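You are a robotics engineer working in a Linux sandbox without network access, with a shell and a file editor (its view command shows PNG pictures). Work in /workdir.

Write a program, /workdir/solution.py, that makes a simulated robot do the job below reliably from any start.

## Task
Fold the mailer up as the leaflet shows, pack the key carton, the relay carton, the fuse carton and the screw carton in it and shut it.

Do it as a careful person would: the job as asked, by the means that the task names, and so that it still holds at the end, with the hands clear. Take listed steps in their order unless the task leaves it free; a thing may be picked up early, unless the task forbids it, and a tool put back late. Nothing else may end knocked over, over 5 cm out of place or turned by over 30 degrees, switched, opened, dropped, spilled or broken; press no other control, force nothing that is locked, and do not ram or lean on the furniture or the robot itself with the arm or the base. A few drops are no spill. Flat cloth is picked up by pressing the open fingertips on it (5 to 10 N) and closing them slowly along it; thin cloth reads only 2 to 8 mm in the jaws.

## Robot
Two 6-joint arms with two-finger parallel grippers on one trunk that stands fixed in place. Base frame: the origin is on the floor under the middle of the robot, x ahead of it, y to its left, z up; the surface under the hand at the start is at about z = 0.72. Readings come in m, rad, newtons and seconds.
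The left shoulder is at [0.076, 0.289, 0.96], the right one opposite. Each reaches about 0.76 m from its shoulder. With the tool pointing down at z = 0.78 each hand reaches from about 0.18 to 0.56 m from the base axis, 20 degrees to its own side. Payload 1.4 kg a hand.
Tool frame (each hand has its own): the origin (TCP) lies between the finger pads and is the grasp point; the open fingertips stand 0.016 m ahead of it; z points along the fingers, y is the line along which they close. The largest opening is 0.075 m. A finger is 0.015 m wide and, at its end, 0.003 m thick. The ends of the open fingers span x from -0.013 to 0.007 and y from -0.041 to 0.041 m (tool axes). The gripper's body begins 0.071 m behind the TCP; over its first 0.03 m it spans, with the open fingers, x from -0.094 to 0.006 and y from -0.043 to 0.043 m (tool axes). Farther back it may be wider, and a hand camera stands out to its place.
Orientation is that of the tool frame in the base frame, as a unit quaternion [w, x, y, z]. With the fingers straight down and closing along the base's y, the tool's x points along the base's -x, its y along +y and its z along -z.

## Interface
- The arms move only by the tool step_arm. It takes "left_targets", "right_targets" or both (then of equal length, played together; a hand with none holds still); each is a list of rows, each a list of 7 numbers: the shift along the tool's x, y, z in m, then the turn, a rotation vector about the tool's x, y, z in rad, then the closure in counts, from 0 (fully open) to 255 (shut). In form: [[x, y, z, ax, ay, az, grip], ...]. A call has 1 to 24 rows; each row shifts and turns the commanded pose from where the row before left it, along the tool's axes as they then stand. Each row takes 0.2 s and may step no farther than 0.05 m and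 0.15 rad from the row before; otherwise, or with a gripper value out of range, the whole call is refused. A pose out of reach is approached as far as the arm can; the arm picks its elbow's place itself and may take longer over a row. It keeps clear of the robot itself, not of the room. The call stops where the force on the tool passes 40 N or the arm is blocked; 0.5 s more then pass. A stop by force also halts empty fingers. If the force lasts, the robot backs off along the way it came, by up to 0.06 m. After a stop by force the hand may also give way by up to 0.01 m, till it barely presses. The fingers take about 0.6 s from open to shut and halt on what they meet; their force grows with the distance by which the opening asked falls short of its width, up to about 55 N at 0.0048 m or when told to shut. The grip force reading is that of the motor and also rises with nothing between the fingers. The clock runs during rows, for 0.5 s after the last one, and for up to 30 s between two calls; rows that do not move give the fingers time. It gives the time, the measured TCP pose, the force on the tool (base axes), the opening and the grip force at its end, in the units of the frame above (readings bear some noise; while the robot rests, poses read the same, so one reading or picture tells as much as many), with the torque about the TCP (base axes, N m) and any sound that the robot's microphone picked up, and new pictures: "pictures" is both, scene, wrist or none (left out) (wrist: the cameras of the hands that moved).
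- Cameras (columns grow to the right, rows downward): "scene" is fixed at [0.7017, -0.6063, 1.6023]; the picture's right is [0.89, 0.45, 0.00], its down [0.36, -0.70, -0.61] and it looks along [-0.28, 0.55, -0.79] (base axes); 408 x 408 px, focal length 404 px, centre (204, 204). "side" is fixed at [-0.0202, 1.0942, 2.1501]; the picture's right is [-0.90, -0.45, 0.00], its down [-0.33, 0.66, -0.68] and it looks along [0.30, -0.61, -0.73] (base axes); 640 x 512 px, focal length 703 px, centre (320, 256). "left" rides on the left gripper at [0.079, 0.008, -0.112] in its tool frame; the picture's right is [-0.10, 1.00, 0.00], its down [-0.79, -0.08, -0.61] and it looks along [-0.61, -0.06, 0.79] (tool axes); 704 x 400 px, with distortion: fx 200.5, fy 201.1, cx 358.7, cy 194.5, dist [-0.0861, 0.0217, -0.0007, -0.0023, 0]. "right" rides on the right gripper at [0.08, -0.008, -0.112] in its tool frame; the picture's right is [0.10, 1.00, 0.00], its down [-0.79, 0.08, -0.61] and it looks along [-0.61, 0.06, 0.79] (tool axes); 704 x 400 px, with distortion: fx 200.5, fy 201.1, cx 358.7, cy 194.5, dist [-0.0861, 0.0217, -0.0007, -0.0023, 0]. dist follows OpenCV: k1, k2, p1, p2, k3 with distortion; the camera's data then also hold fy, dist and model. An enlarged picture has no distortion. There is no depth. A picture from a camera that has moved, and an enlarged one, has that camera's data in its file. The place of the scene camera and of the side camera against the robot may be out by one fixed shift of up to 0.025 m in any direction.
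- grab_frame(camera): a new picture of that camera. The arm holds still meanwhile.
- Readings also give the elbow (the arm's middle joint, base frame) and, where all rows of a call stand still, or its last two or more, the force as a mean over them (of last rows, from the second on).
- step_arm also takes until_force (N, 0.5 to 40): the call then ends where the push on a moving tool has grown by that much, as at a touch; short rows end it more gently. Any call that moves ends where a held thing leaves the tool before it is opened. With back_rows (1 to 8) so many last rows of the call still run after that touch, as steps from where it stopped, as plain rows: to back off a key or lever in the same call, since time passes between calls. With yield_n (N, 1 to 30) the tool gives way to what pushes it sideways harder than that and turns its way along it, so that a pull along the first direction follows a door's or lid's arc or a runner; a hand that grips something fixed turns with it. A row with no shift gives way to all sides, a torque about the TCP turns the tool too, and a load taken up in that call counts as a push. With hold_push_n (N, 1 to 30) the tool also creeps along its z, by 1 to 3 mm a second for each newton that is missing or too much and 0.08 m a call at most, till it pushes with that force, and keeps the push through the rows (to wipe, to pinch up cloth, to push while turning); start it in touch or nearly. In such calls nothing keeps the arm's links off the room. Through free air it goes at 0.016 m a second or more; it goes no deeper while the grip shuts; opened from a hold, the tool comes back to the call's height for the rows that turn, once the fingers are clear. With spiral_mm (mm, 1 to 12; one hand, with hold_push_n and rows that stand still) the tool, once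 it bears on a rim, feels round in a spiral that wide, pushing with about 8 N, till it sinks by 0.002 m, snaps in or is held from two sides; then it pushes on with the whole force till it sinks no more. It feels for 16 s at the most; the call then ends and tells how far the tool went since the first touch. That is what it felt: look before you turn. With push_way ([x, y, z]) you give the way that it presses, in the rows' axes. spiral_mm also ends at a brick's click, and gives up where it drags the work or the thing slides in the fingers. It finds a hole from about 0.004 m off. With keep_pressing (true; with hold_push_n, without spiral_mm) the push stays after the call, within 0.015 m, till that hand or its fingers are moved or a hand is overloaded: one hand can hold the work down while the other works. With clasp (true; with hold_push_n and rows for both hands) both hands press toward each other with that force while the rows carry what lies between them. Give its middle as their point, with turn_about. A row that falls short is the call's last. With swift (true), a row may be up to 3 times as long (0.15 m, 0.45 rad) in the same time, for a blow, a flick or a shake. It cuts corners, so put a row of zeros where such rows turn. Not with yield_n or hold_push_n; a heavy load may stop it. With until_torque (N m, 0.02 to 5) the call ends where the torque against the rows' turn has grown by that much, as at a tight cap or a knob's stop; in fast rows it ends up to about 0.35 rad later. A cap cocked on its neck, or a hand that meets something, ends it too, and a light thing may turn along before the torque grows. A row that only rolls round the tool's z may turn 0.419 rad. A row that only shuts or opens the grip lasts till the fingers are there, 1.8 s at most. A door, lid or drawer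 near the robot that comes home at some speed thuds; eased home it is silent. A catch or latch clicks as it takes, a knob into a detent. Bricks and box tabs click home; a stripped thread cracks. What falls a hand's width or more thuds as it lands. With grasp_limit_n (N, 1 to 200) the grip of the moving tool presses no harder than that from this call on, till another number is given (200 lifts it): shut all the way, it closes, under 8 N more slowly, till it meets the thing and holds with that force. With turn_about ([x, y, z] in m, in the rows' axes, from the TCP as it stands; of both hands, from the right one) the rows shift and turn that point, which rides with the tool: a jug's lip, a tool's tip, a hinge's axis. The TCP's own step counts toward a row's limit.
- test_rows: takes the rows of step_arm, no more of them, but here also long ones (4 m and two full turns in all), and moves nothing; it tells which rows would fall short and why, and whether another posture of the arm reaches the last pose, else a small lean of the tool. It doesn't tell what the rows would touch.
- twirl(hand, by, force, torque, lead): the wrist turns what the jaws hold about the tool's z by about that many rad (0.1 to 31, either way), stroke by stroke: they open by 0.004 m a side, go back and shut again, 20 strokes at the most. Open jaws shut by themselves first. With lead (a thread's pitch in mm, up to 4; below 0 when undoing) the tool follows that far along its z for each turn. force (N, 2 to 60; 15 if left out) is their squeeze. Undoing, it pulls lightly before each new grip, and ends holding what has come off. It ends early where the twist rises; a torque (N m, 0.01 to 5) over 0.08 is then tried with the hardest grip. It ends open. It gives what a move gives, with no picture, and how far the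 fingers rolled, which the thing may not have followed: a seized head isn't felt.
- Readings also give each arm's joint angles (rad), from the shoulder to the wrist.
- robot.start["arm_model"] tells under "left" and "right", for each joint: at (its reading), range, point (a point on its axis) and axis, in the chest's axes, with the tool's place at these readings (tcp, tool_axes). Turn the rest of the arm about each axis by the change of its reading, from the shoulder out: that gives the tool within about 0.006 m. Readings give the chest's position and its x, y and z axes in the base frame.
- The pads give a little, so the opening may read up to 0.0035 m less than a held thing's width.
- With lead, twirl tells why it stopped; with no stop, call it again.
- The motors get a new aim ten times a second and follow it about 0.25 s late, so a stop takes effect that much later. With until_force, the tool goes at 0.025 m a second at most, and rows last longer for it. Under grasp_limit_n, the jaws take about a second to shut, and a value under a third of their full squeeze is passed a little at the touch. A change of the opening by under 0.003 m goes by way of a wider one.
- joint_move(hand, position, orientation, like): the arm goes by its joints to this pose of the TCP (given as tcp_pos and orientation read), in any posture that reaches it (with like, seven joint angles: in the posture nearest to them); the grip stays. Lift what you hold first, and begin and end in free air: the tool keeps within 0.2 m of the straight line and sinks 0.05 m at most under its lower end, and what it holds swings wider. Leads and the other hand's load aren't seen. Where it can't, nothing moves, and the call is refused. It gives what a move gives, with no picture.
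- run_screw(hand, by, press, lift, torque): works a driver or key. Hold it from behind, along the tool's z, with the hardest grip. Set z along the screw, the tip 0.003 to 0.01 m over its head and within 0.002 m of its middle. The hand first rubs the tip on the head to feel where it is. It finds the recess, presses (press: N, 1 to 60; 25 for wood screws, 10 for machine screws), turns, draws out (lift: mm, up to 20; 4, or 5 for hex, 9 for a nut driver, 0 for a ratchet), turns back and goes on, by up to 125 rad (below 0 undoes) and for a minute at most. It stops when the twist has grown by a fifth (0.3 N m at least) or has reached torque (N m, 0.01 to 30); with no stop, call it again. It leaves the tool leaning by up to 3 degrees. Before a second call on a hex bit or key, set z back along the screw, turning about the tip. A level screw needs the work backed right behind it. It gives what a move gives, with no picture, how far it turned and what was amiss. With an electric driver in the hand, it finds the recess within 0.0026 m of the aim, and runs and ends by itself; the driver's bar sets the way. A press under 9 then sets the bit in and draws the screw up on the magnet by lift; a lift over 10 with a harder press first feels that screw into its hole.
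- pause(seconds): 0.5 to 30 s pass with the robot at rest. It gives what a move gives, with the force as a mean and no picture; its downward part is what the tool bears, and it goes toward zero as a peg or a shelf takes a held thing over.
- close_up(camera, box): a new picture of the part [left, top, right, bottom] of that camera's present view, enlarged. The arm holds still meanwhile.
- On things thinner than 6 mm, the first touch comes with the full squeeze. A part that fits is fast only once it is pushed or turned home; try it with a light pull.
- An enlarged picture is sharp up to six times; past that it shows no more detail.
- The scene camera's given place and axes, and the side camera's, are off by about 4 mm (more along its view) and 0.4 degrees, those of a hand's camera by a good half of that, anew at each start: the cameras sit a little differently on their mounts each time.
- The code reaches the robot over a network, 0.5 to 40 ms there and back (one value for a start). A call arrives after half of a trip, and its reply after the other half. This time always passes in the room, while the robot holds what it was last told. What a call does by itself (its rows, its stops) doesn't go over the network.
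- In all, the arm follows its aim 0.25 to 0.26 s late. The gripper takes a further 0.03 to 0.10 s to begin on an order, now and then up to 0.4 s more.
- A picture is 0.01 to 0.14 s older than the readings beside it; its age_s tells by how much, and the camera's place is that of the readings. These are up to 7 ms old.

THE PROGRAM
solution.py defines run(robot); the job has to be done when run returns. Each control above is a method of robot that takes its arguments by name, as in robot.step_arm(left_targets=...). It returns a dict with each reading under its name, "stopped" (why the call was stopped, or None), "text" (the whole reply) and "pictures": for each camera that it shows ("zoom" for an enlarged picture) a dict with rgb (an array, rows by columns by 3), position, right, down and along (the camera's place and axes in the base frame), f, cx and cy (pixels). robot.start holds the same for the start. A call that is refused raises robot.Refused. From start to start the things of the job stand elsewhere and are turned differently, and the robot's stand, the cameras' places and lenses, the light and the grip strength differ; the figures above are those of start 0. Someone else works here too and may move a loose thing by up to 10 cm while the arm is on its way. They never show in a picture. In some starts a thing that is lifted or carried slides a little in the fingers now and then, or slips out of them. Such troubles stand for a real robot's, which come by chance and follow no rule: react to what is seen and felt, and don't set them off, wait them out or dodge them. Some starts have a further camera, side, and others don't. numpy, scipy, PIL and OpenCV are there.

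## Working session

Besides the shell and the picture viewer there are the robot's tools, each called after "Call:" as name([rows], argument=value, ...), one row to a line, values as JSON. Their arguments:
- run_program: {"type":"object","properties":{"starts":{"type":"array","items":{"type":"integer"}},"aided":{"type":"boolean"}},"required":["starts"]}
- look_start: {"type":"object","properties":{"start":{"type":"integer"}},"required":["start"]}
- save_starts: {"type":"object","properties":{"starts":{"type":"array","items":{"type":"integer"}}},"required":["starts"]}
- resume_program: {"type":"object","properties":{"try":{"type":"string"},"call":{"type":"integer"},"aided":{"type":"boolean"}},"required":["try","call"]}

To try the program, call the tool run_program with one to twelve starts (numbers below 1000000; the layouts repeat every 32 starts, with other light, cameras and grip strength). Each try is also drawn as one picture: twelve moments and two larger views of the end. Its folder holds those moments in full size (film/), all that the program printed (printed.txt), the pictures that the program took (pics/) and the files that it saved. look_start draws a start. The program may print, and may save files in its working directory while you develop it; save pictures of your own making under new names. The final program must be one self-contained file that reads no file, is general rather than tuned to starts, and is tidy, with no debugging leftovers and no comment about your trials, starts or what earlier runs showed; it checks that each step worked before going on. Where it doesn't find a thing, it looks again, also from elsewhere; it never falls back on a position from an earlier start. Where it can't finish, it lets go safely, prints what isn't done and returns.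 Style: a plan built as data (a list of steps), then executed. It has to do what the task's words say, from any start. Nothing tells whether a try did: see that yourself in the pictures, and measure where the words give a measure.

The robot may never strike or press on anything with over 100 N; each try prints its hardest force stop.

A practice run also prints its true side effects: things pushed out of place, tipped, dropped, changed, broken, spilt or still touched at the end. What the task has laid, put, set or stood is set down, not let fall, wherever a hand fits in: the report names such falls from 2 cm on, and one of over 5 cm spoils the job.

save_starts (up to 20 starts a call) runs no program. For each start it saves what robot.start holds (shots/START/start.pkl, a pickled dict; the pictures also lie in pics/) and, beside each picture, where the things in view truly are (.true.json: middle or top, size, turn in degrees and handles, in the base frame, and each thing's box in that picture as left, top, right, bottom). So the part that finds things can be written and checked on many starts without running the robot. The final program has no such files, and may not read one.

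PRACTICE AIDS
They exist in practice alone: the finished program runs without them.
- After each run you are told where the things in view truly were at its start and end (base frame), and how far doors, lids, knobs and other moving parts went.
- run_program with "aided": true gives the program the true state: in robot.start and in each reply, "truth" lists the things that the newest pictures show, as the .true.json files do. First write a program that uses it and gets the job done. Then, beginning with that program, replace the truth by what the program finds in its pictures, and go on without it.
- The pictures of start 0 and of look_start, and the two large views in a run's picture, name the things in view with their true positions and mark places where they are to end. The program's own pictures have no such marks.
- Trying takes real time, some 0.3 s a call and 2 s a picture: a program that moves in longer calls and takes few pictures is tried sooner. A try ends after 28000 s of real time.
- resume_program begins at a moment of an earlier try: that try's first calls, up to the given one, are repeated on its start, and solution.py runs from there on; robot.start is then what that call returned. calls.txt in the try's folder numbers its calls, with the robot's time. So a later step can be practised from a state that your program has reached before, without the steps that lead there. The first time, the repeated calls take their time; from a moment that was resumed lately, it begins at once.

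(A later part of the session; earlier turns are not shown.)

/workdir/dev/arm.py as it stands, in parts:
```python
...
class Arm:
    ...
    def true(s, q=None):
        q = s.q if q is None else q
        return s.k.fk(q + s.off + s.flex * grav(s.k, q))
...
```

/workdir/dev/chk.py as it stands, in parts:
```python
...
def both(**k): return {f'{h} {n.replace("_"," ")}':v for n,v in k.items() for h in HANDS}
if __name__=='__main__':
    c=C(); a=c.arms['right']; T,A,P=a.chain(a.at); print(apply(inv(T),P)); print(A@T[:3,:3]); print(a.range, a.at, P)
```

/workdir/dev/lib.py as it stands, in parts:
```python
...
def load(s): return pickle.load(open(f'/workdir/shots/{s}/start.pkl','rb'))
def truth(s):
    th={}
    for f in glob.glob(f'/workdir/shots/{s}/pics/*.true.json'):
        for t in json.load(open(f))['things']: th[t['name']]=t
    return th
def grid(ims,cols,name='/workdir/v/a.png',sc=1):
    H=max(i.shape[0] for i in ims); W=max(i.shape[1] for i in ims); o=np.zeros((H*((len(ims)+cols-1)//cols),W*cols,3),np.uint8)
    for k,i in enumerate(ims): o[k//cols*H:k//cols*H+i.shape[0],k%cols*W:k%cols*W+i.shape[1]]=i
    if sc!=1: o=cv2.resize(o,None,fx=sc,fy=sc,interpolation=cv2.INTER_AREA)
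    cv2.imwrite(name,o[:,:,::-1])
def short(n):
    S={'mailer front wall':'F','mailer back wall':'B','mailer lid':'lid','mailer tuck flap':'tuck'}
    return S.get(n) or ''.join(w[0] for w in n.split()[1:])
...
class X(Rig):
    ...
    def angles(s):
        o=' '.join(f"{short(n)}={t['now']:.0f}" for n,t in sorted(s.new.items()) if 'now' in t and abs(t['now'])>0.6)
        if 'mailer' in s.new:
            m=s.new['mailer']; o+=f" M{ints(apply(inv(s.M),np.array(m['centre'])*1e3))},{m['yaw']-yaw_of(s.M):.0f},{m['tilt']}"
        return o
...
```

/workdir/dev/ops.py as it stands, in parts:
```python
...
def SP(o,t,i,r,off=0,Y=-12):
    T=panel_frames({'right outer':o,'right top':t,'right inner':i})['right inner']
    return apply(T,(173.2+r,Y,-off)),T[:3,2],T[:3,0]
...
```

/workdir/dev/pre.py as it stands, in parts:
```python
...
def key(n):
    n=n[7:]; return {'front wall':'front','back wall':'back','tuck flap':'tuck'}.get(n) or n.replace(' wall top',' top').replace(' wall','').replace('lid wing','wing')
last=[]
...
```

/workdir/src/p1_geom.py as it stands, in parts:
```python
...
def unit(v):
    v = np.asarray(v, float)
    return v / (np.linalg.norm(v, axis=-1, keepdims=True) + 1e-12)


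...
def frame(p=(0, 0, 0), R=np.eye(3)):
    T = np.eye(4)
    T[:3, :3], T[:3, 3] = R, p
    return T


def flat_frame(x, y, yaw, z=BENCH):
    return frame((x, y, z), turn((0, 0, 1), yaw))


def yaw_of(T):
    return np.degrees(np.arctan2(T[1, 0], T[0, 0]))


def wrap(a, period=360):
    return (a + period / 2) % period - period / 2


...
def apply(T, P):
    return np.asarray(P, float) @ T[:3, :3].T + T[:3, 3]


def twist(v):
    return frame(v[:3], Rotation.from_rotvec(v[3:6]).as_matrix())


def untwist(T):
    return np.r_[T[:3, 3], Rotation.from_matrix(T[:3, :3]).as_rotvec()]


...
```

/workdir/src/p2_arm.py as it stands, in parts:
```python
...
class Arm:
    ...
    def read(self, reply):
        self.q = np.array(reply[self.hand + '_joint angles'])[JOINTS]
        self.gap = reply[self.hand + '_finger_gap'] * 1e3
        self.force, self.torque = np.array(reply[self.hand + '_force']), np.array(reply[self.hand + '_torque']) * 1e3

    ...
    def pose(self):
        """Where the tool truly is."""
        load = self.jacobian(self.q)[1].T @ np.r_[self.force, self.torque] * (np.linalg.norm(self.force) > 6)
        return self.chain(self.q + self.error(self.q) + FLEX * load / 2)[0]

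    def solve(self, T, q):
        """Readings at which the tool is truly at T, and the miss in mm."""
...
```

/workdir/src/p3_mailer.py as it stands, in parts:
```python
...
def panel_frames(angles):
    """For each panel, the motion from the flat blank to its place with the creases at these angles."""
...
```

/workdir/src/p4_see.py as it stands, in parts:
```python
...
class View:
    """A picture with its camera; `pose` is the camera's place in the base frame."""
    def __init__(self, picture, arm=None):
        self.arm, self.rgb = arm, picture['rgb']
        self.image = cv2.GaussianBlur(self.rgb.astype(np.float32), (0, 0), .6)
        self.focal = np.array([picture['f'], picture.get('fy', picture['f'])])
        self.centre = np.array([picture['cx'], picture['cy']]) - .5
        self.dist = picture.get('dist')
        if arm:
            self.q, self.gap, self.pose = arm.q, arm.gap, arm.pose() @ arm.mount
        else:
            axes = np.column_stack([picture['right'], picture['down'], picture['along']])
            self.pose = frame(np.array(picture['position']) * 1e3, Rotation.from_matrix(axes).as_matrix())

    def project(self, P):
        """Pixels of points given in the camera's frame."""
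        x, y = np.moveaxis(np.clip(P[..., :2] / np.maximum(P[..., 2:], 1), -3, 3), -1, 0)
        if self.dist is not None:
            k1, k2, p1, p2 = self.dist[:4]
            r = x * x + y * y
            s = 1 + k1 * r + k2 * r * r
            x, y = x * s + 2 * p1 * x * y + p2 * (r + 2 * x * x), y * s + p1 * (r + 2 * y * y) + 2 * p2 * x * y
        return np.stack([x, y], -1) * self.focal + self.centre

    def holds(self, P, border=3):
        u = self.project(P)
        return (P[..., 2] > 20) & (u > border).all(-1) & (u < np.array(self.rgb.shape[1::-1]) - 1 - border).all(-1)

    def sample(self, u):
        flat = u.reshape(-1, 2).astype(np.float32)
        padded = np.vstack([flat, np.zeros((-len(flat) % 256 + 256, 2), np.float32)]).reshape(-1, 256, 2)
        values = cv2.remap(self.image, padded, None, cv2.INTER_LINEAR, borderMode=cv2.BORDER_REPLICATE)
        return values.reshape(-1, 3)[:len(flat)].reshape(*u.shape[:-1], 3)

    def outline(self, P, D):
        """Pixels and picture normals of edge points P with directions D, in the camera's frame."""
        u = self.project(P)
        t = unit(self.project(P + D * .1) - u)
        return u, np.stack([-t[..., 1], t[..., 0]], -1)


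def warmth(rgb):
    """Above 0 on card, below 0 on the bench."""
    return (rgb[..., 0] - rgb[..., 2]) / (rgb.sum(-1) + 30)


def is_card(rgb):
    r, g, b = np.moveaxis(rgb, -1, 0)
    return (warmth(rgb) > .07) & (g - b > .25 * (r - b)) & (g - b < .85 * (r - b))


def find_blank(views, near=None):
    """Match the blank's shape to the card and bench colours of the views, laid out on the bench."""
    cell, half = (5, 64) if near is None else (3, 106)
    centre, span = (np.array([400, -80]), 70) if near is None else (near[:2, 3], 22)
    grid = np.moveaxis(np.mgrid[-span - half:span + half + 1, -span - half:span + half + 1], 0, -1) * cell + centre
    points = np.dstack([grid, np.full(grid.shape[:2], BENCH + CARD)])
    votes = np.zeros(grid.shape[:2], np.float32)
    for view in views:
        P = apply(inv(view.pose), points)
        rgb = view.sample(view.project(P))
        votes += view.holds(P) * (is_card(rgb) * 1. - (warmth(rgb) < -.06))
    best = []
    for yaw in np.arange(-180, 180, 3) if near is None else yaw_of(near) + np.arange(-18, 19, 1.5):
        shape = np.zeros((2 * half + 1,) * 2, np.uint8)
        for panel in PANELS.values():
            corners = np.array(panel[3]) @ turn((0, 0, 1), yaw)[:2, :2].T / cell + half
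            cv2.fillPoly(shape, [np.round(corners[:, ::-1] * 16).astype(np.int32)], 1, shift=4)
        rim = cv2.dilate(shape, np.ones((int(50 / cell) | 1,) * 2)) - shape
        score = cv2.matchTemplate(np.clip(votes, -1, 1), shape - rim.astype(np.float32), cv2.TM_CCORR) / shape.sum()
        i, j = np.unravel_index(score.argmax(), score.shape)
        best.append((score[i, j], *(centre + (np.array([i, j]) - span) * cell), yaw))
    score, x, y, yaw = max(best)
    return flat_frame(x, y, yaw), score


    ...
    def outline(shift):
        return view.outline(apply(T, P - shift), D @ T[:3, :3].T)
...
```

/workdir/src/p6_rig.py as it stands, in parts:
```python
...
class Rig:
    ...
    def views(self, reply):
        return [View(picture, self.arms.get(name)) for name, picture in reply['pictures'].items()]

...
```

View /workdir/v/a.png

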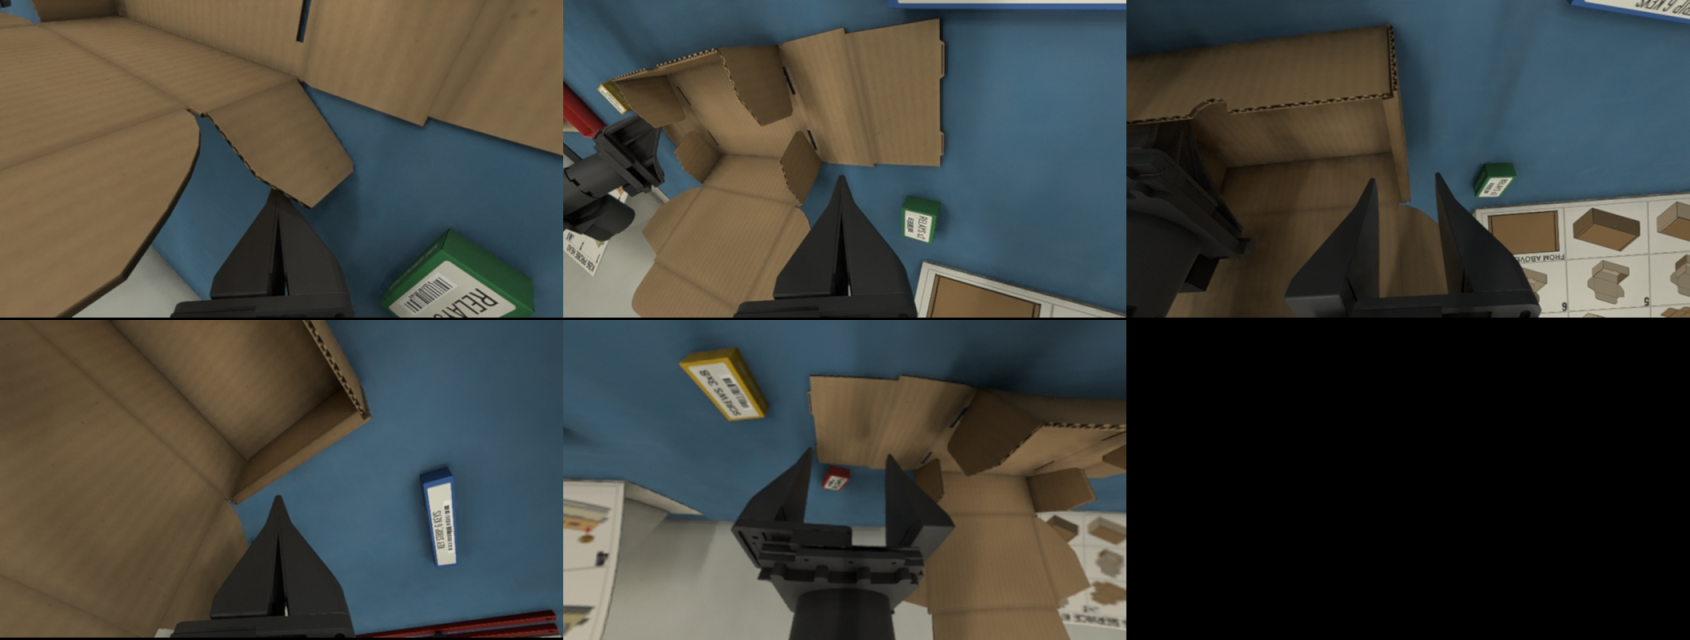

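```bash
cd /workdir; cat > src/p5a_track.py <<'E'


# ---------------------------------------------------------------- seeing the folded mailer

CORNER = np.array([250, 140])


def make_labels():
    labels = np.full((500, 460), -1, np.int8)
    for i, name in enumerate(NAMES):
        cv2.fillPoly(labels, [np.round((PANELS[name][3] + CORNER)[:, ::-1] * 16).astype(np.int32)], i, shift=4)
    return labels


def carried_by(name, crease):
    return name is not None and (name == crease or carried_by(PANELS[name][0], crease))


LABELS = make_labels()
CARRIED = np.array([[carried_by(name, crease) for crease in NAMES] for name in NAMES])


def first_hits(frames, eye, P):
    """How far beyond each point the ray from the eye first meets a panel."""
    back = np.linalg.inv(frames)
    start, way = back[:, None, :3, :3] @ eye + back[:, None, :3, 3], (P - eye) @ back[:, :3, :3].transpose(0, 2, 1)
    t = (CARD / 2 - start[..., 2]) / (way[..., 2] + 1e-9)
    i, j = np.moveaxis(np.clip(start[..., :2] + t[..., None] * way[..., :2] + CORNER + .5, 0, (499, 459)).astype(int), -1, 0)
    met = (t > 0) & (LABELS[i, j] == np.arange(len(frames))[:, None])
    return np.where(met, t - 1, np.inf).min(0) * np.linalg.norm(P - eye, axis=1)


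class Outline:
    """The edges of the chosen panels that a camera sees, with T the mailer's pose in the camera's frame."""

    def __init__(self, view, T, angles, chosen):
        self.view, frames, eye = view, np.array(list(panel_frames(angles).values())), inv(T)[:3, 3]
        edges = EDGES[chosen[EDGES[:, 0].astype(int)]]
        F = frames[edges[:, 0].astype(int)]
        P = (F @ np.c_[edges[:, 1:3], np.full((len(F), 2), (CARD / 2, 1))][..., None])[:, :3, 0]
        along, up = (F[:, :3, :2] @ edges[:, 3:5, None])[..., 0], F[:, :3, 2]
        facing = np.sign(((eye - P) * up).sum(1, keepdims=True))
        P = P - up * facing * np.sign(((eye - P) * np.cross(along, up)).sum(1, keepdims=True)) * CARD / 2
        beyond = first_hits(frames, eye, P + 3 * unit(np.cross(along * facing, eye - P)))
        seen = (beyond > np.where(edges[:, 5], 1e6, 12)) & view.holds(apply(T, P), 6)
        self.P, self.panel, self.on_card = P[seen], edges[seen, 0].astype(int), beyond[seen] < 1e6
        self.u, self.n = view.outline(apply(T, self.P), (along * facing)[seen] @ T[:3, :3].T)

    def strength(self, s):
        """How much the picture looks like the edge at these offsets along the normals, and its inner colours."""
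        inner, outer = (self.view.sample(self.u[:, None] + self.n[:, None] * (s + k)[:, None]) for k in (-1.2, 1.2))
        dark = (outer.max(-1) < 70) & (np.abs(warmth(outer)) < .04)
        against_bench = (warmth(inner) - warmth(outer)) / .25 * (warmth(inner) > .02) * (warmth(outer) < .06) * ~dark
        against_card = np.abs(np.log((inner[..., 0] + 5) / (outer[..., 0] + 5))) / .5 * (np.minimum(warmth(inner), warmth(outer)) > .06)
        return np.where(self.on_card[:, None], against_card, against_bench), inner

    def evidence(self):
        strength, inner = self.strength(np.arange(-2, 2.1))
        return (np.minimum(strength.max(1), 1) - .35 - (warmth(inner[:, 0]) < -.08)).sum()

    def offsets(self, radius):
        """For each point, the offset in pixels at which the picture has its edge, and a weight."""
        s = np.arange(-radius, radius + .1, .5)
        strength = self.strength(s)[0]
        strength = cv2.blur(strength.astype(np.float32), (3, 1)) if len(strength) else strength
        k = (strength * np.exp(-.5 * (s / radius) ** 2)).argmax(1)
        best = strength[np.arange(len(k)), k]
        return s[k], np.clip(best * 2 - .5, 0, 1) * (np.abs(s[k]) < radius) * np.where(self.on_card, .3, 1)


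class Track:
    """The mailer's place and crease angles, fitted to views whose cameras may each be a little off."""

    def __init__(self, views, place, angles):
        self.views, self.place, self.angles = views, place, dict(angles)
        self.errors, self.share = np.zeros((len(views), 6)), 0

    def poses(self):
        return [twist(e) @ inv(v.pose) @ self.place for v, e in zip(self.views, self.errors)]

    def evidence(self, chosen, angles=()):
        return sum(Outline(v, T, self.angles | dict(angles), chosen).evidence() for v, T in zip(self.views, self.poses()))

    def scan(self, name, angles, chosen):
        """Set one crease to the angle that suits the pictures best."""
        chosen, old = chosen & CARRIED[:, NAMES.index(name)], self.angles[name]
        self.angles[name] = max(angles, key=lambda a: self.evidence(chosen, {name: a}) - abs(a - old) / 15)

    def refine(self, chosen, radii):
        n, held = len(NAMES) + 2, np.array([self.angles[name] for name in NAMES[1:]])
        prior = np.r_[[30, 30, 10], [4] * (n - 3), np.tile([1.5] * 3 + [.007] * 3, len(self.views))] ** -2.
        for radius in radii:
            frames, now = panel_frames(self.angles), np.array([self.angles[name] for name in NAMES[1:]])
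            H, g, counts = np.diag(prior), -prior * np.r_[0, 0, 0, now - held, self.errors.ravel()], np.zeros(2)
            for k, (view, T) in enumerate(zip(self.views, self.poses())):
                o = Outline(view, T, self.angles, chosen)
                (miss, weight), Q = o.offsets(radius), apply(T, o.P)
                slope = np.stack([((view.project(Q + e * .1) - o.u) * o.n).sum(1) * 10 for e in np.eye(3)], 1)
                local, J = slope @ T[:3, :3], np.zeros((len(Q), len(prior)))
                J[:, :3] = np.c_[local[:, :2], np.radians(np.cross(o.P, local)[:, 2])]
                for j, name in enumerate(NAMES[1:], 1):
                    F, (_, point, way, _) = frames[name], PANELS[name]
                    J[:, j + 2] = np.radians(np.cross(o.P - apply(F, (*point, CARD / 2)), local) @ F[:3, :2] @ way) * CARRIED[o.panel, j]
                J[:, n + 6 * k:n + 6 * k + 6] = np.c_[slope, np.cross(Q, slope)]
                robust = weight / (1 + (miss / max(1, radius / 2.5)) ** 2) / max(4, radius)
                H, g = H + J.T @ (J * robust[:, None]), g + J.T @ (robust * miss)
                counts += ((weight > .2) & (np.abs(miss) < 1.6) & ~o.on_card).sum(), (~o.on_card).sum()
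            step = np.linalg.solve(H, g)
            self.place, self.errors = self.place @ flat_frame(*step[:3], z=0), self.errors + step[n:].reshape(-1, 6)
            self.angles.update(zip(NAMES[1:], now + step[3:n]))
            self.found, self.share = counts[0], counts[0] / max(counts[1], 1)

    def fit(self, loose):
        """`loose` maps the creases that may have moved, parents first, to the ranges in which to look for them."""
        chosen = ~CARRIED[:, [NAMES.index(name) for name in loose]].any(1)
        self.refine(chosen, (16, 12, 8, 5, 3))
        for name, (low, high) in loose.items():
            chosen = chosen | ~CARRIED[:, [NAMES.index(n) for n in list(loose)[list(loose).index(name) + 1:]]].any(1)
            self.scan(name, np.arange(low, high + 1, 2.5), chosen)
        self.refine(chosen, (8, 5, 3, 3))
        return self
E
cat > dev/t16.py <<'E'
from lib import *
def key(n):
    n=n[7:]; return {'front wall':'front','back wall':'back','tuck flap':'tuck'}.get(n) or n.replace(' wall top',' top').replace(' wall','').replace('lid wing','wing')
def draw(t,k=0,chosen=None):
    v=t.views[k]; im=(255*(v.rgb/255.)**.75).astype(np.uint8); o=Outline(v,t.poses()[k],t.angles,np.ones(len(NAMES),bool)); m,w=o.offsets(3)
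    for u,c,mm,ww in zip(o.u,o.on_card,m,w): cv2.circle(im,tuple(np.round(u).astype(int)),1,((0,255,255) if c else (0,255,0)) if ww>.05 and abs(mm)<1.6 else (255,0,0),-1)
    return im
if __name__=='__main__':
    ims=[]
    for f in sorted(glob.glob('/workdir/runs/*/*.view'))[::3]:
        v,M,th,_=pickle.load(open(f,'rb')); tr={key(k):t['now'] for k,t in th.items() if 'now' in t}
        t0=time.time(); t=Track([v],M,dict.fromkeys(NAMES[1:],0.)|tr).fit({'front':(-5,120),'right inner':(-10,90)})
        print(f[14:],round(time.time()-t0,1),t.found,round(t.share,2),np.round(untwist(inv(M)@t.place)[[0,1,5]]*(1,1,57),1),{k:(round(tr[k]),round(a)) for k,a in t.angles.items() if k in tr and abs(a-tr[k])>2}); ims.append(draw(t))
    grid(ims[:9],3,sc=.8)
E
python3 dev/t16.py
```

```text
044_start16/zf.view 0.3 160.0 0.62 [ 2.8  0.2 -0.5] {'front': (12, 7)}
044_start16/zrw.view 0.1 142.0 0.96 [2.  2.7 0.7] {'back': (0, 2)}
044_start28/zri.view 0.2 246.0 0.82 [3.4 0.5 0.1] {}
044_start4/zli.view 0.2 247.0 0.83 [-1.8  0.2 -0.5] {}
046_start10/zli.view 0.2 259.0 0.84 [-2.1  0.5 -0.3] {}
046_start28/zli.view 0.1 248.0 0.83 [-0.7 -0.2 -0.6] {}
046_start4/zf.view 0.2 165.0 0.64 [-2.5  0.8  0.1] {}
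046_start4/zrw.view 0.1 139.0 0.98 [0.2 1.5 0.1] {}
047_start10/zri.view 0.2 245.0 0.81 [ 0.9  2.  -0. ] {}
047_start28/zri.view 0.2 241.0 0.81 [1.8 0.3 0. ] {}
047_start4/zli.view 0.2 237.0 0.8 [ 1.1  1.3 -0. ] {'left front ear': (0, 2)}
048_start28/zf.view 0.2 143.0 0.6 [-4.4 -3.3  0.2] {'front': (0, 3)}
049_start28/zf.view 0.2 156.0 0.63 [-3.3 -1.4 -0.2] {}
049_start4/zf.view 0.2 165.0 0.65 [-3.7  2.2  0.3] {}
```

View /workdir/v/a.png

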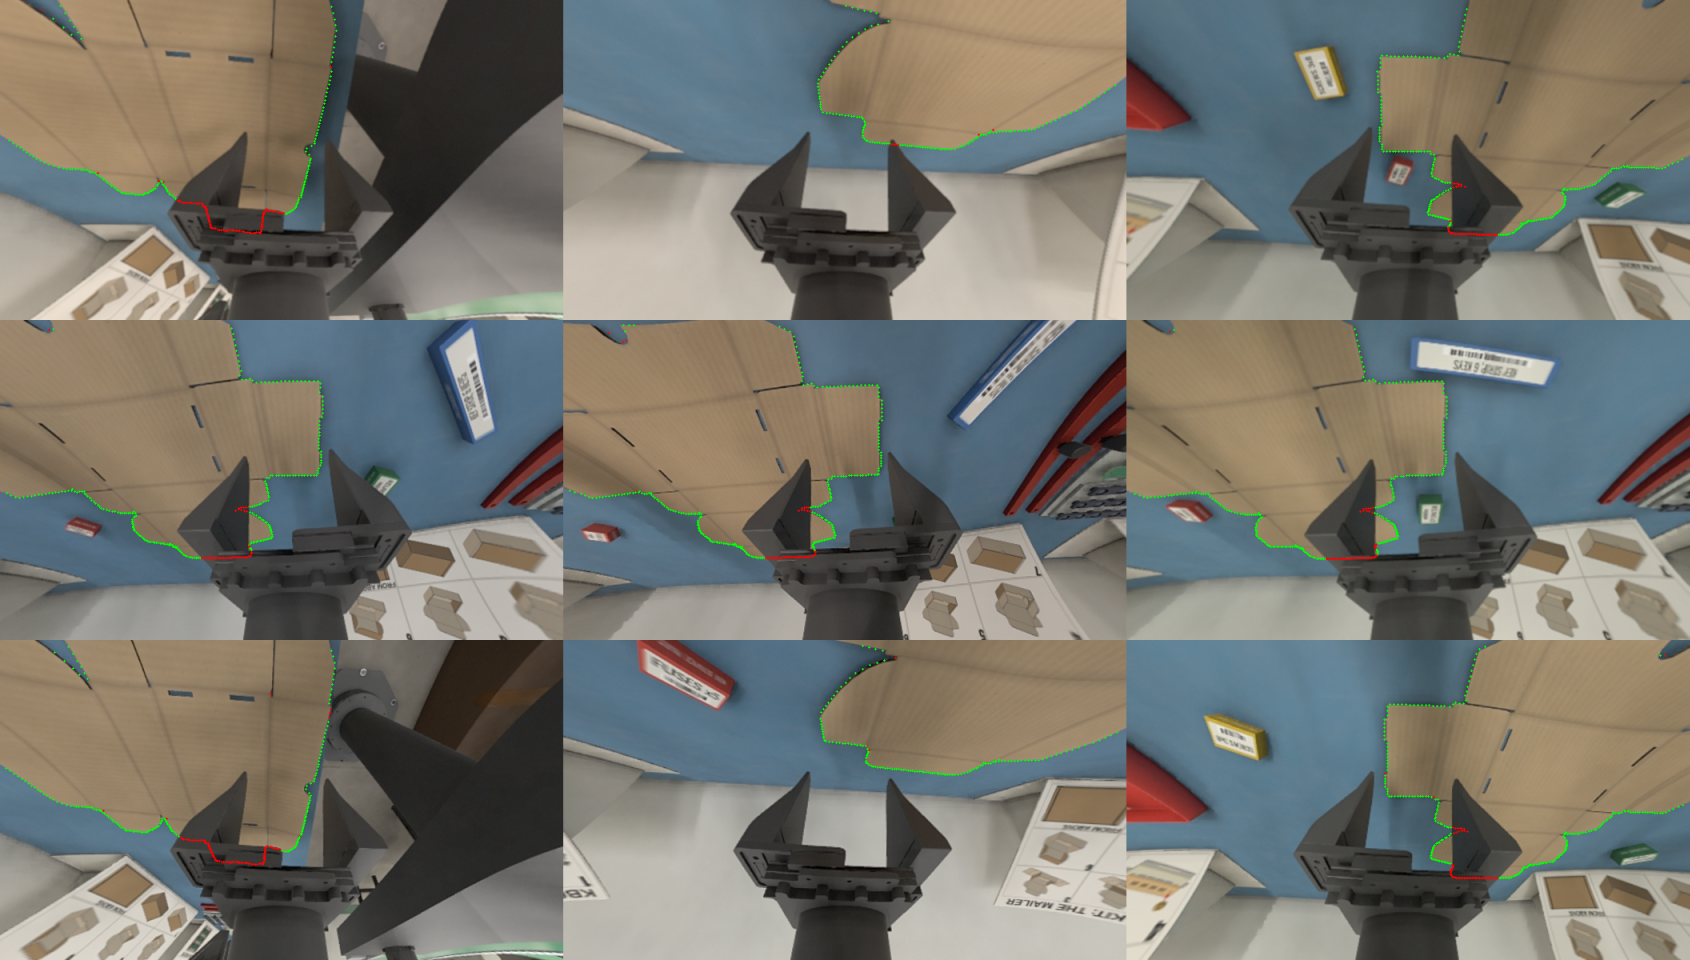

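```bash
cd /workdir; python3 - <<'E'
s=open('src/p4_see.py').read()
s=s.replace('''    def sample(self, u):''','''    def ground(self, u, z):
        """Where the rays through these pixels come down to the height z."""
        flat = cv2.undistortPoints(((u - self.centre) / self.focal).reshape(-1, 1, 2), np.eye(3), np.array(self.dist or [0.] * 4))[:, 0]
        rays, eye = np.c_[flat, np.ones(len(flat))] @ self.pose[:3, :3].T, self.pose[:3, 3]
        return eye + rays * (z - eye[2]) / np.minimum(rays[:, 2:], -.01)

    def colours(self, points):
        """The colours at points of the base frame; black where they are out of the picture."""
        P = apply(inv(self.pose), points)
        return self.sample(self.project(P)) * self.holds(P)[..., None]

    def sample(self, u):''')
s=s.replace('''        P = apply(inv(view.pose), points)
        rgb = view.sample(view.project(P))
        votes += view.holds(P) * (is_card(rgb) * 1. - (warmth(rgb) < -.06))''','''        rgb = view.colours(points)
        votes += is_card(rgb) * 1. - (warmth(rgb) < -.06)''')
open('src/p4_see.py','w').write(s)
E
cat > src/p5b_bench.py <<'E'


# ---------------------------------------------------------------- seeing the cartons and the bench

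CARTONS = {'key': (138, 24, 16), 'relay': (50, 36, 21), 'fuse': (42, 30, 16), 'screw': (46, 34, 16)}
HUES = {'key': 218, 'relay': 135, 'fuse': 0, 'screw': 47}
LABEL_MARGIN = 5


def rectangle(T, length, width):
    return apply(T, np.array([(1, 1, 0), (-1, 1, 0), (-1, -1, 0), (1, -1, 0)]) * (length / 2, width / 2, 0))


def hue(rgb):
    r, g, b = np.moveaxis(rgb, -1, 0)
    return np.degrees(np.arctan2(3 ** .5 * (g - b), 2 * r - g - b))


def saturation(rgb):
    return np.ptp(rgb, axis=-1) / (rgb.max(-1) + 10)


def sight_cartons(view, base=BENCH):
    """Cartons whose white label with its coloured rim shows in the view: (doubt, name, pose)."""
    white = cv2.morphologyEx(((saturation(view.image) < .24) & (view.image.max(-1) > 60)).astype(np.uint8), cv2.MORPH_CLOSE, np.ones((3, 3)))
    sights = []
    for contour in cv2.findContours(white, cv2.RETR_LIST, cv2.CHAIN_APPROX_SIMPLE)[0]:
        if not 25 < cv2.contourArea(contour) < 30000:
            continue
        for name, (length, width, height) in CARTONS.items():
            P = view.ground(contour[:, 0].astype(float), base + height)
            (x, y), sides, yaw = cv2.minAreaRect(P[:, :2].astype(np.float32))
            T = flat_frame(x, y, yaw + 90 * (sides[0] < sides[1]), base)
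            ray = T[:3, 3] - view.pose[:3, 3]
            grain = ray @ ray / abs(ray[2]) / view.focal[0]
            miss = np.abs(np.sort(sides)[::-1] + grain - (length - LABEL_MARGIN, width - LABEL_MARGIN)) / (2 + 1.5 * grain + .05 * np.array([length, width]))
            if miss.max() > 1 or grain > 6:
                continue
            corners = rectangle(T, max(sides) + 2 + 2 * grain, min(sides) + 2 + 2 * grain) + (0, 0, height)
            rim = view.colours(np.linspace(corners, np.roll(corners, 1, 0), 10).reshape(-1, 3))
            share = ((np.abs(wrap(hue(rim) - HUES[name])) < 22) & (saturation(rim) > .3 + .25 * (name == 'screw'))).mean()
            if share > .35:
                sights.append((miss.mean() + grain + 1 - share, name, T))
    return sorted(sights, key=lambda sight: sight[0])


class Bench:
    """A map of the bench top: where it is bare, and its near edge."""
    CELL, ORIGIN, SHAPE = 5, np.array([60, -700]), (180, 280)

    def __init__(self, views, loose):
        """`loose` are the outlines of the things that will be moved away."""
        self.points = np.moveaxis(np.indices(self.SHAPE), 0, -1) * self.CELL + self.ORIGIN
        colours = np.array([view.colours(np.dstack([self.points, np.full(self.SHAPE, BENCH)])) for view in views])
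        blue = (warmth(colours) < -.08) & (np.abs(wrap(hue(colours) - 207)) < 15)
        bare = cv2.morphologyEx(blue.any(0).astype(np.uint8), cv2.MORPH_OPEN, np.ones((3, 3))) > 0
        rows = np.where(bare[:, 70:170].any(0), bare[:, 70:170].argmax(0), 0)
        self.edge = self.ORIGIN[0] + self.CELL * (np.percentile(rows, 35) - .5)
        taken = ~bare & ~self.stamp(loose, 20) & (self.points[..., 0] > self.edge + 25)
        self.taken = cv2.morphologyEx(taken.astype(np.uint8), cv2.MORPH_OPEN, np.ones((2, 2))) > 0

    def stamp(self, outlines, margin=0):
        mask = np.zeros(self.SHAPE, np.uint8)
        for outline in outlines:
            cv2.fillPoly(mask, [np.round((outline[:, :2] - self.ORIGIN)[:, ::-1] * 16 / self.CELL).astype(np.int32)], 1, shift=4)
        return cv2.dilate(mask, cv2.getStructuringElement(cv2.MORPH_ELLIPSE, (2 * (margin // self.CELL) + 1,) * 2)) > 0


def footprint(place):
    return [apply(place, np.c_[outline, np.zeros(len(outline))]) for _, _, _, outline in PANELS.values()]
E
cat > dev/t17.py <<'E'
from lib import *
for s in range(32):
    st=load(s); th=truth(s); o=''
    for c in ('left','right','scene'):
        for d,n,T in sight_cartons(View(st['pictures'][c])):
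            t=th.get(n+' carton'); e=np.linalg.norm(T[:2,3]-np.array(t['centre'][:2])*1e3)
            o+=f" {c[0]}:{n[0]}{d:.1f}/{e:.0f}/{wrap(yaw_of(T)-t['yaw'],180):.0f}"+'!!'*(e>70)
    print(s,o)
E
python3 dev/t17.py
```

```text
Traceback (most recent call last):
  File "/workdir/dev/t17.py", line 5, in <module>
    for d,n,T in sight_cartons(View(st['pictures'][c])):
                 ~~~~~~~~~~~~~^^^^^^^^^^^^^^^^^^^^^^^^^
  File "/workdir/src/p5b_bench.py", line 31, in sight_cartons
    P = view.ground(contour[:, 0].astype(float), base + height)
  File "/workdir/src/p4_see.py", line 35, in ground
    flat = cv2.undistortPoints(((u - self.centre) / self.focal).reshape(-1, 1, 2), np.eye(3), np.array(self.dist or [0.] * 4))[:, 0]
                                                                                                       ^^^^^^^^^^^^^^^^^^^^^
ValueError: The truth value of an array with more than one element is ambiguous. Use a.any() or a.all()
```

```bash
cd /workdir; python3 - <<'E'
s=open('src/p4_see.py').read()
s=s.replace("np.array(self.dist or [0.] * 4))[:, 0]","self.dist)[:, 0]")
s=s.replace("self.dist = picture.get('dist')","self.dist = np.array(picture.get('dist', np.zeros(4)), float)")
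s=s.replace('''        if self.dist is not None:
            k1, k2, p1, p2 = self.dist[:4]
            r = x * x + y * y
            s = 1 + k1 * r + k2 * r * r
            x, y = x * s + 2 * p1 * x * y + p2 * (r + 2 * x * x), y * s + p1 * (r + 2 * y * y) + 2 * p2 * x * y
''','''        k1, k2, p1, p2 = self.dist[:4]
        r = x * x + y * y
        s = 1 + k1 * r + k2 * r * r
        x, y = x * s + 2 * p1 * x * y + p2 * (r + 2 * x * x), y * s + p1 * (r + 2 * y * y) + 2 * p2 * x * y
''')
open('src/p4_see.py','w').write(s)
E
python3 dev/t17.py; python3 -c "
import sys; sys.path.insert(0,'dev')
from lib import *
p=load(0)['pictures']; print({k:v for k,v in p['scene'].items() if k!='rgb'})"
```

```text
{'position': array([ 0.7 , -0.61,  1.6 ]), 'right': array([0.89, 0.45, 0.  ]), 'down': array([ 0.36, -0.7 , -0.61]), 'along': array([-0.28,  0.55, -0.79]), 'f': 404.2, 'cx': 204.0, 'cy': 204.0, 'age_s': 0.069}Traceback (most recent call last):
  File "/workdir/dev/t17.py", line 7, in <module>
    o+=f" {c[0]}:{n[0]}{d:.1f}/{e:.0f}/{wrap(yaw_of(T)-t['yaw'],180):.0f}"+'!!'*(e>70)
                                                                           ~~~~^^~~~~~
TypeError: can't multiply sequence by non-int of type 'numpy.bool'
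```

```bash
cd /workdir; sed -i "s/'!!'\*(e>70)/'!!'*int(e>70)/" dev/t17.py; python3 dev/t17.py
```

```text
0  l:k2.5/10/3 l:k5.0/268/47!! l:r5.9/185/2!! r:k4.4/5/-1 s:k4.7/26/-0
1  l:k2.9/23/4 r:k5.0/16/-0
2  l:k3.1/18/0 s:k3.5/12/-1
3  l:k4.0/18/4 l:f5.3/859/67!! l:r6.1/347/44!! s:k4.5/19/1
4  l:k3.8/49/0 l:r6.1/304/-60!! s:k3.3/11/0 s:r4.5/11/-0
5  l:k3.0/11/-1 s:k3.1/12/0 s:r4.1/13/-0
6 
7  l:k3.4/10/-1 s:k3.2/15/0
8  l:k3.2/12/3 l:k6.2/201/-18!! r:r5.4/9/-0 r:k6.3/14/-0
9  s:k3.1/9/-0
10  l:k3.8/21/3 l:r6.6/366/-31!! s:k3.0/10/0
11  l:r3.4/29/-5 r:k6.1/17/2 s:k4.7/24/-0
12  r:k5.4/23/0 s:k5.2/15/0
13  l:k2.8/22/3 l:k4.8/204/13!! s:k4.2/2/0
14  l:k3.4/13/2 l:r4.6/17/3 l:k5.0/267/76!! s:k4.1/10/-0
15  l:k6.4/303/16!! l:f6.9/894/-66!! s:k3.5/9/1 s:r4.0/9/0
16  l:k4.1/30/-3 s:k4.2/17/-0
17  s:k3.1/9/-0
18  l:r3.4/8/-0 l:k3.4/13/-1 s:k5.0/13/-1
19  s:k3.3/297/39!! s:k3.6/19/-0
20  l:r3.4/39/5 l:k5.3/263/88!! s:k3.8/279/85!!
21  l:k3.7/18/1 l:r7.2/381/7!! s:k3.6/7/-0
22  l:k3.4/35/6 l:r4.3/27/7 l:k4.8/147/-86!!
23  s:k4.0/17/-0
24  s:k4.1/21/0
25  l:k2.8/4/1 l:k5.3/214/-69!! s:r5.9/402/90!! s:r6.1/373/88!! s:k6.5/12/1
26  l:r2.9/8/0 l:k4.1/11/-1 r:r5.9/32/-1 s:k4.3/9/-0 s:r4.9/9/-0
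27  s:k3.4/15/0 s:r4.3/14/-1
28  l:k2.7/20/4 l:k6.1/298/-86!! r:k4.5/27/3 s:k3.6/11/-0
29  l:k3.9/51/-1 s:k3.6/14/1
30  l:r5.8/289/-83!!
31  l:k2.6/4/-1 r:k4.9/30/2 s:k4.3/15/-0
```

```bash
cd /workdir; python3 - <<'E'
import sys; sys.path.insert(0,'dev')
from lib import *
ims=[]
for n in CARTONS:
    k=0
    for s in range(32):
        for c in ('left','right'):
            for t in json.load(open(f'shots/{s}/pics/000_{c}.true.json'))['things']:
                if t['name']==n+' carton' and k<20 and (c=='left')==(n in('key','relay')):
                    b=t['box']; cx,cy=(b[0]+b[2])//2,(b[1]+b[3])//2; im=np.pad(load(s)['pictures'][c]['rgb'],((60,60),(60,60),(0,0)))
                    h=40 if n=='key' else 26
                    q=cv2.resize(im[cy+60-h:cy+60+h,cx+60-h:cx+60+h],(156,156),interpolation=cv2.INTER_NEAREST); cv2.putText(q,str(s),(2,12),0,.45,(255,255,0)); ims.append(q); k+=1
    ims+=[np.zeros((156,156,3),np.uint8)]*(20-k)
grid(ims,10)
E
```

```text
Traceback (most recent call last):
  File "<stdin>", line 10, in <module>
KeyError: 'box'
```

View /workdir/v/a.png

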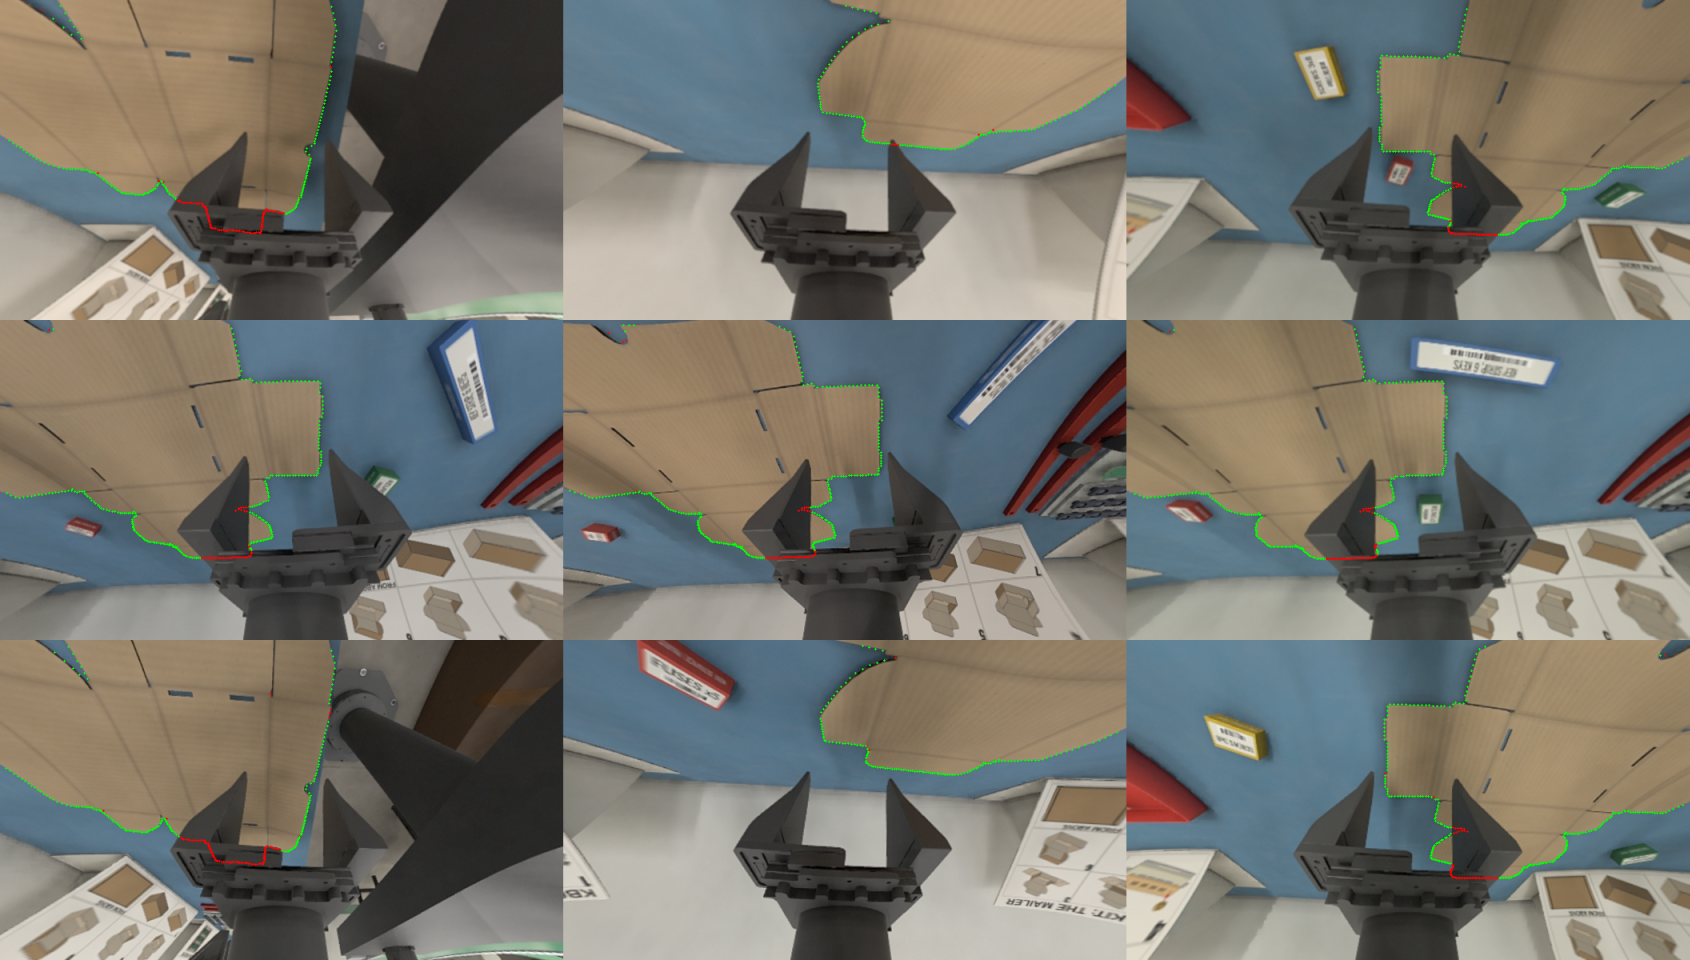

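```bash
cd /workdir; cat > dev/t18.py <<'E'
from lib import *
ims=[]
for n in CARTONS:
    k=0
    for s in range(32):
        for c in ('left','right'):
            for t in json.load(open(f'/workdir/shots/{s}/pics/000_{c}.true.json'))['things']:
                if t['name']==n+' carton' and 'box' in t and k<10 and (c=='left')==(n in('key','relay')):
                    b=t['box']; cx,cy=(b[0]+b[2])//2,(b[1]+b[3])//2; im=np.pad(load(s)['pictures'][c]['rgb'],((60,60),(60,60),(0,0)))
                    h=40 if n=='key' else 26
                    q=cv2.resize(im[cy+60-h:cy+60+h,cx+60-h:cx+60+h],(156,156),interpolation=cv2.INTER_NEAREST); cv2.putText(q,str(s),(2,12),0,.45,(255,255,0)); ims.append(q); k+=1
    ims+=[np.zeros((156,156,3),np.uint8)]*(10-k)
grid(ims,10)
E
python3 dev/t18.py
```

```text
Traceback (most recent call last):
  File "/workdir/dev/t18.py", line 11, in <module>
    q=cv2.resize(im[cy+60-h:cy+60+h,cx+60-h:cx+60+h],(156,156),interpolation=cv2.INTER_NEAREST); cv2.putText(q,str(s),(2,12),0,.45,(255,255,0)); ims.append(q); k+=1
cv2.error: OpenCV(4.12.0) /io/opencv/modules/imgproc/src/resize.cpp:4208: error: (-215:Assertion failed) !ssize.empty() in function 'resize'
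```

View /workdir/v/a.png

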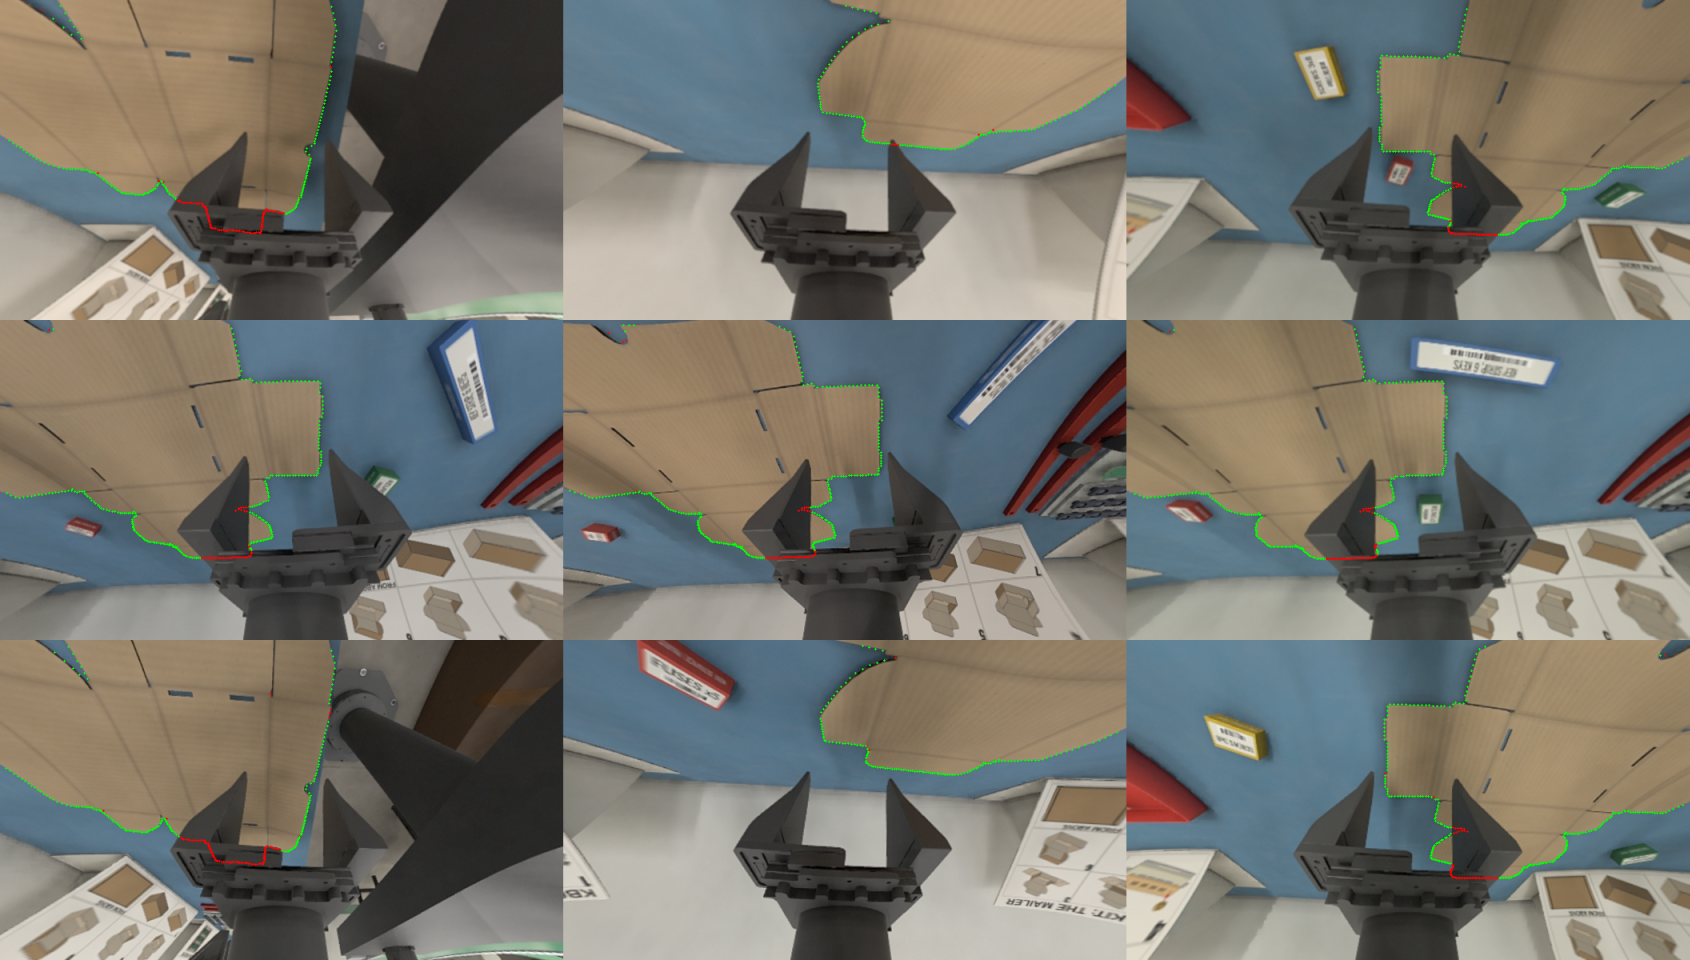

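```bash
cd /workdir; rm v/a.png; sed -i "s/and 'box' in t and/and 'box' in t and 0<t['box'][0] and t['box'][2]<704 and 0<t['box'][1] and t['box'][3]<400 and/" dev/t18.py; python3 dev/t18.py && echo ok
```

```text
ok
```

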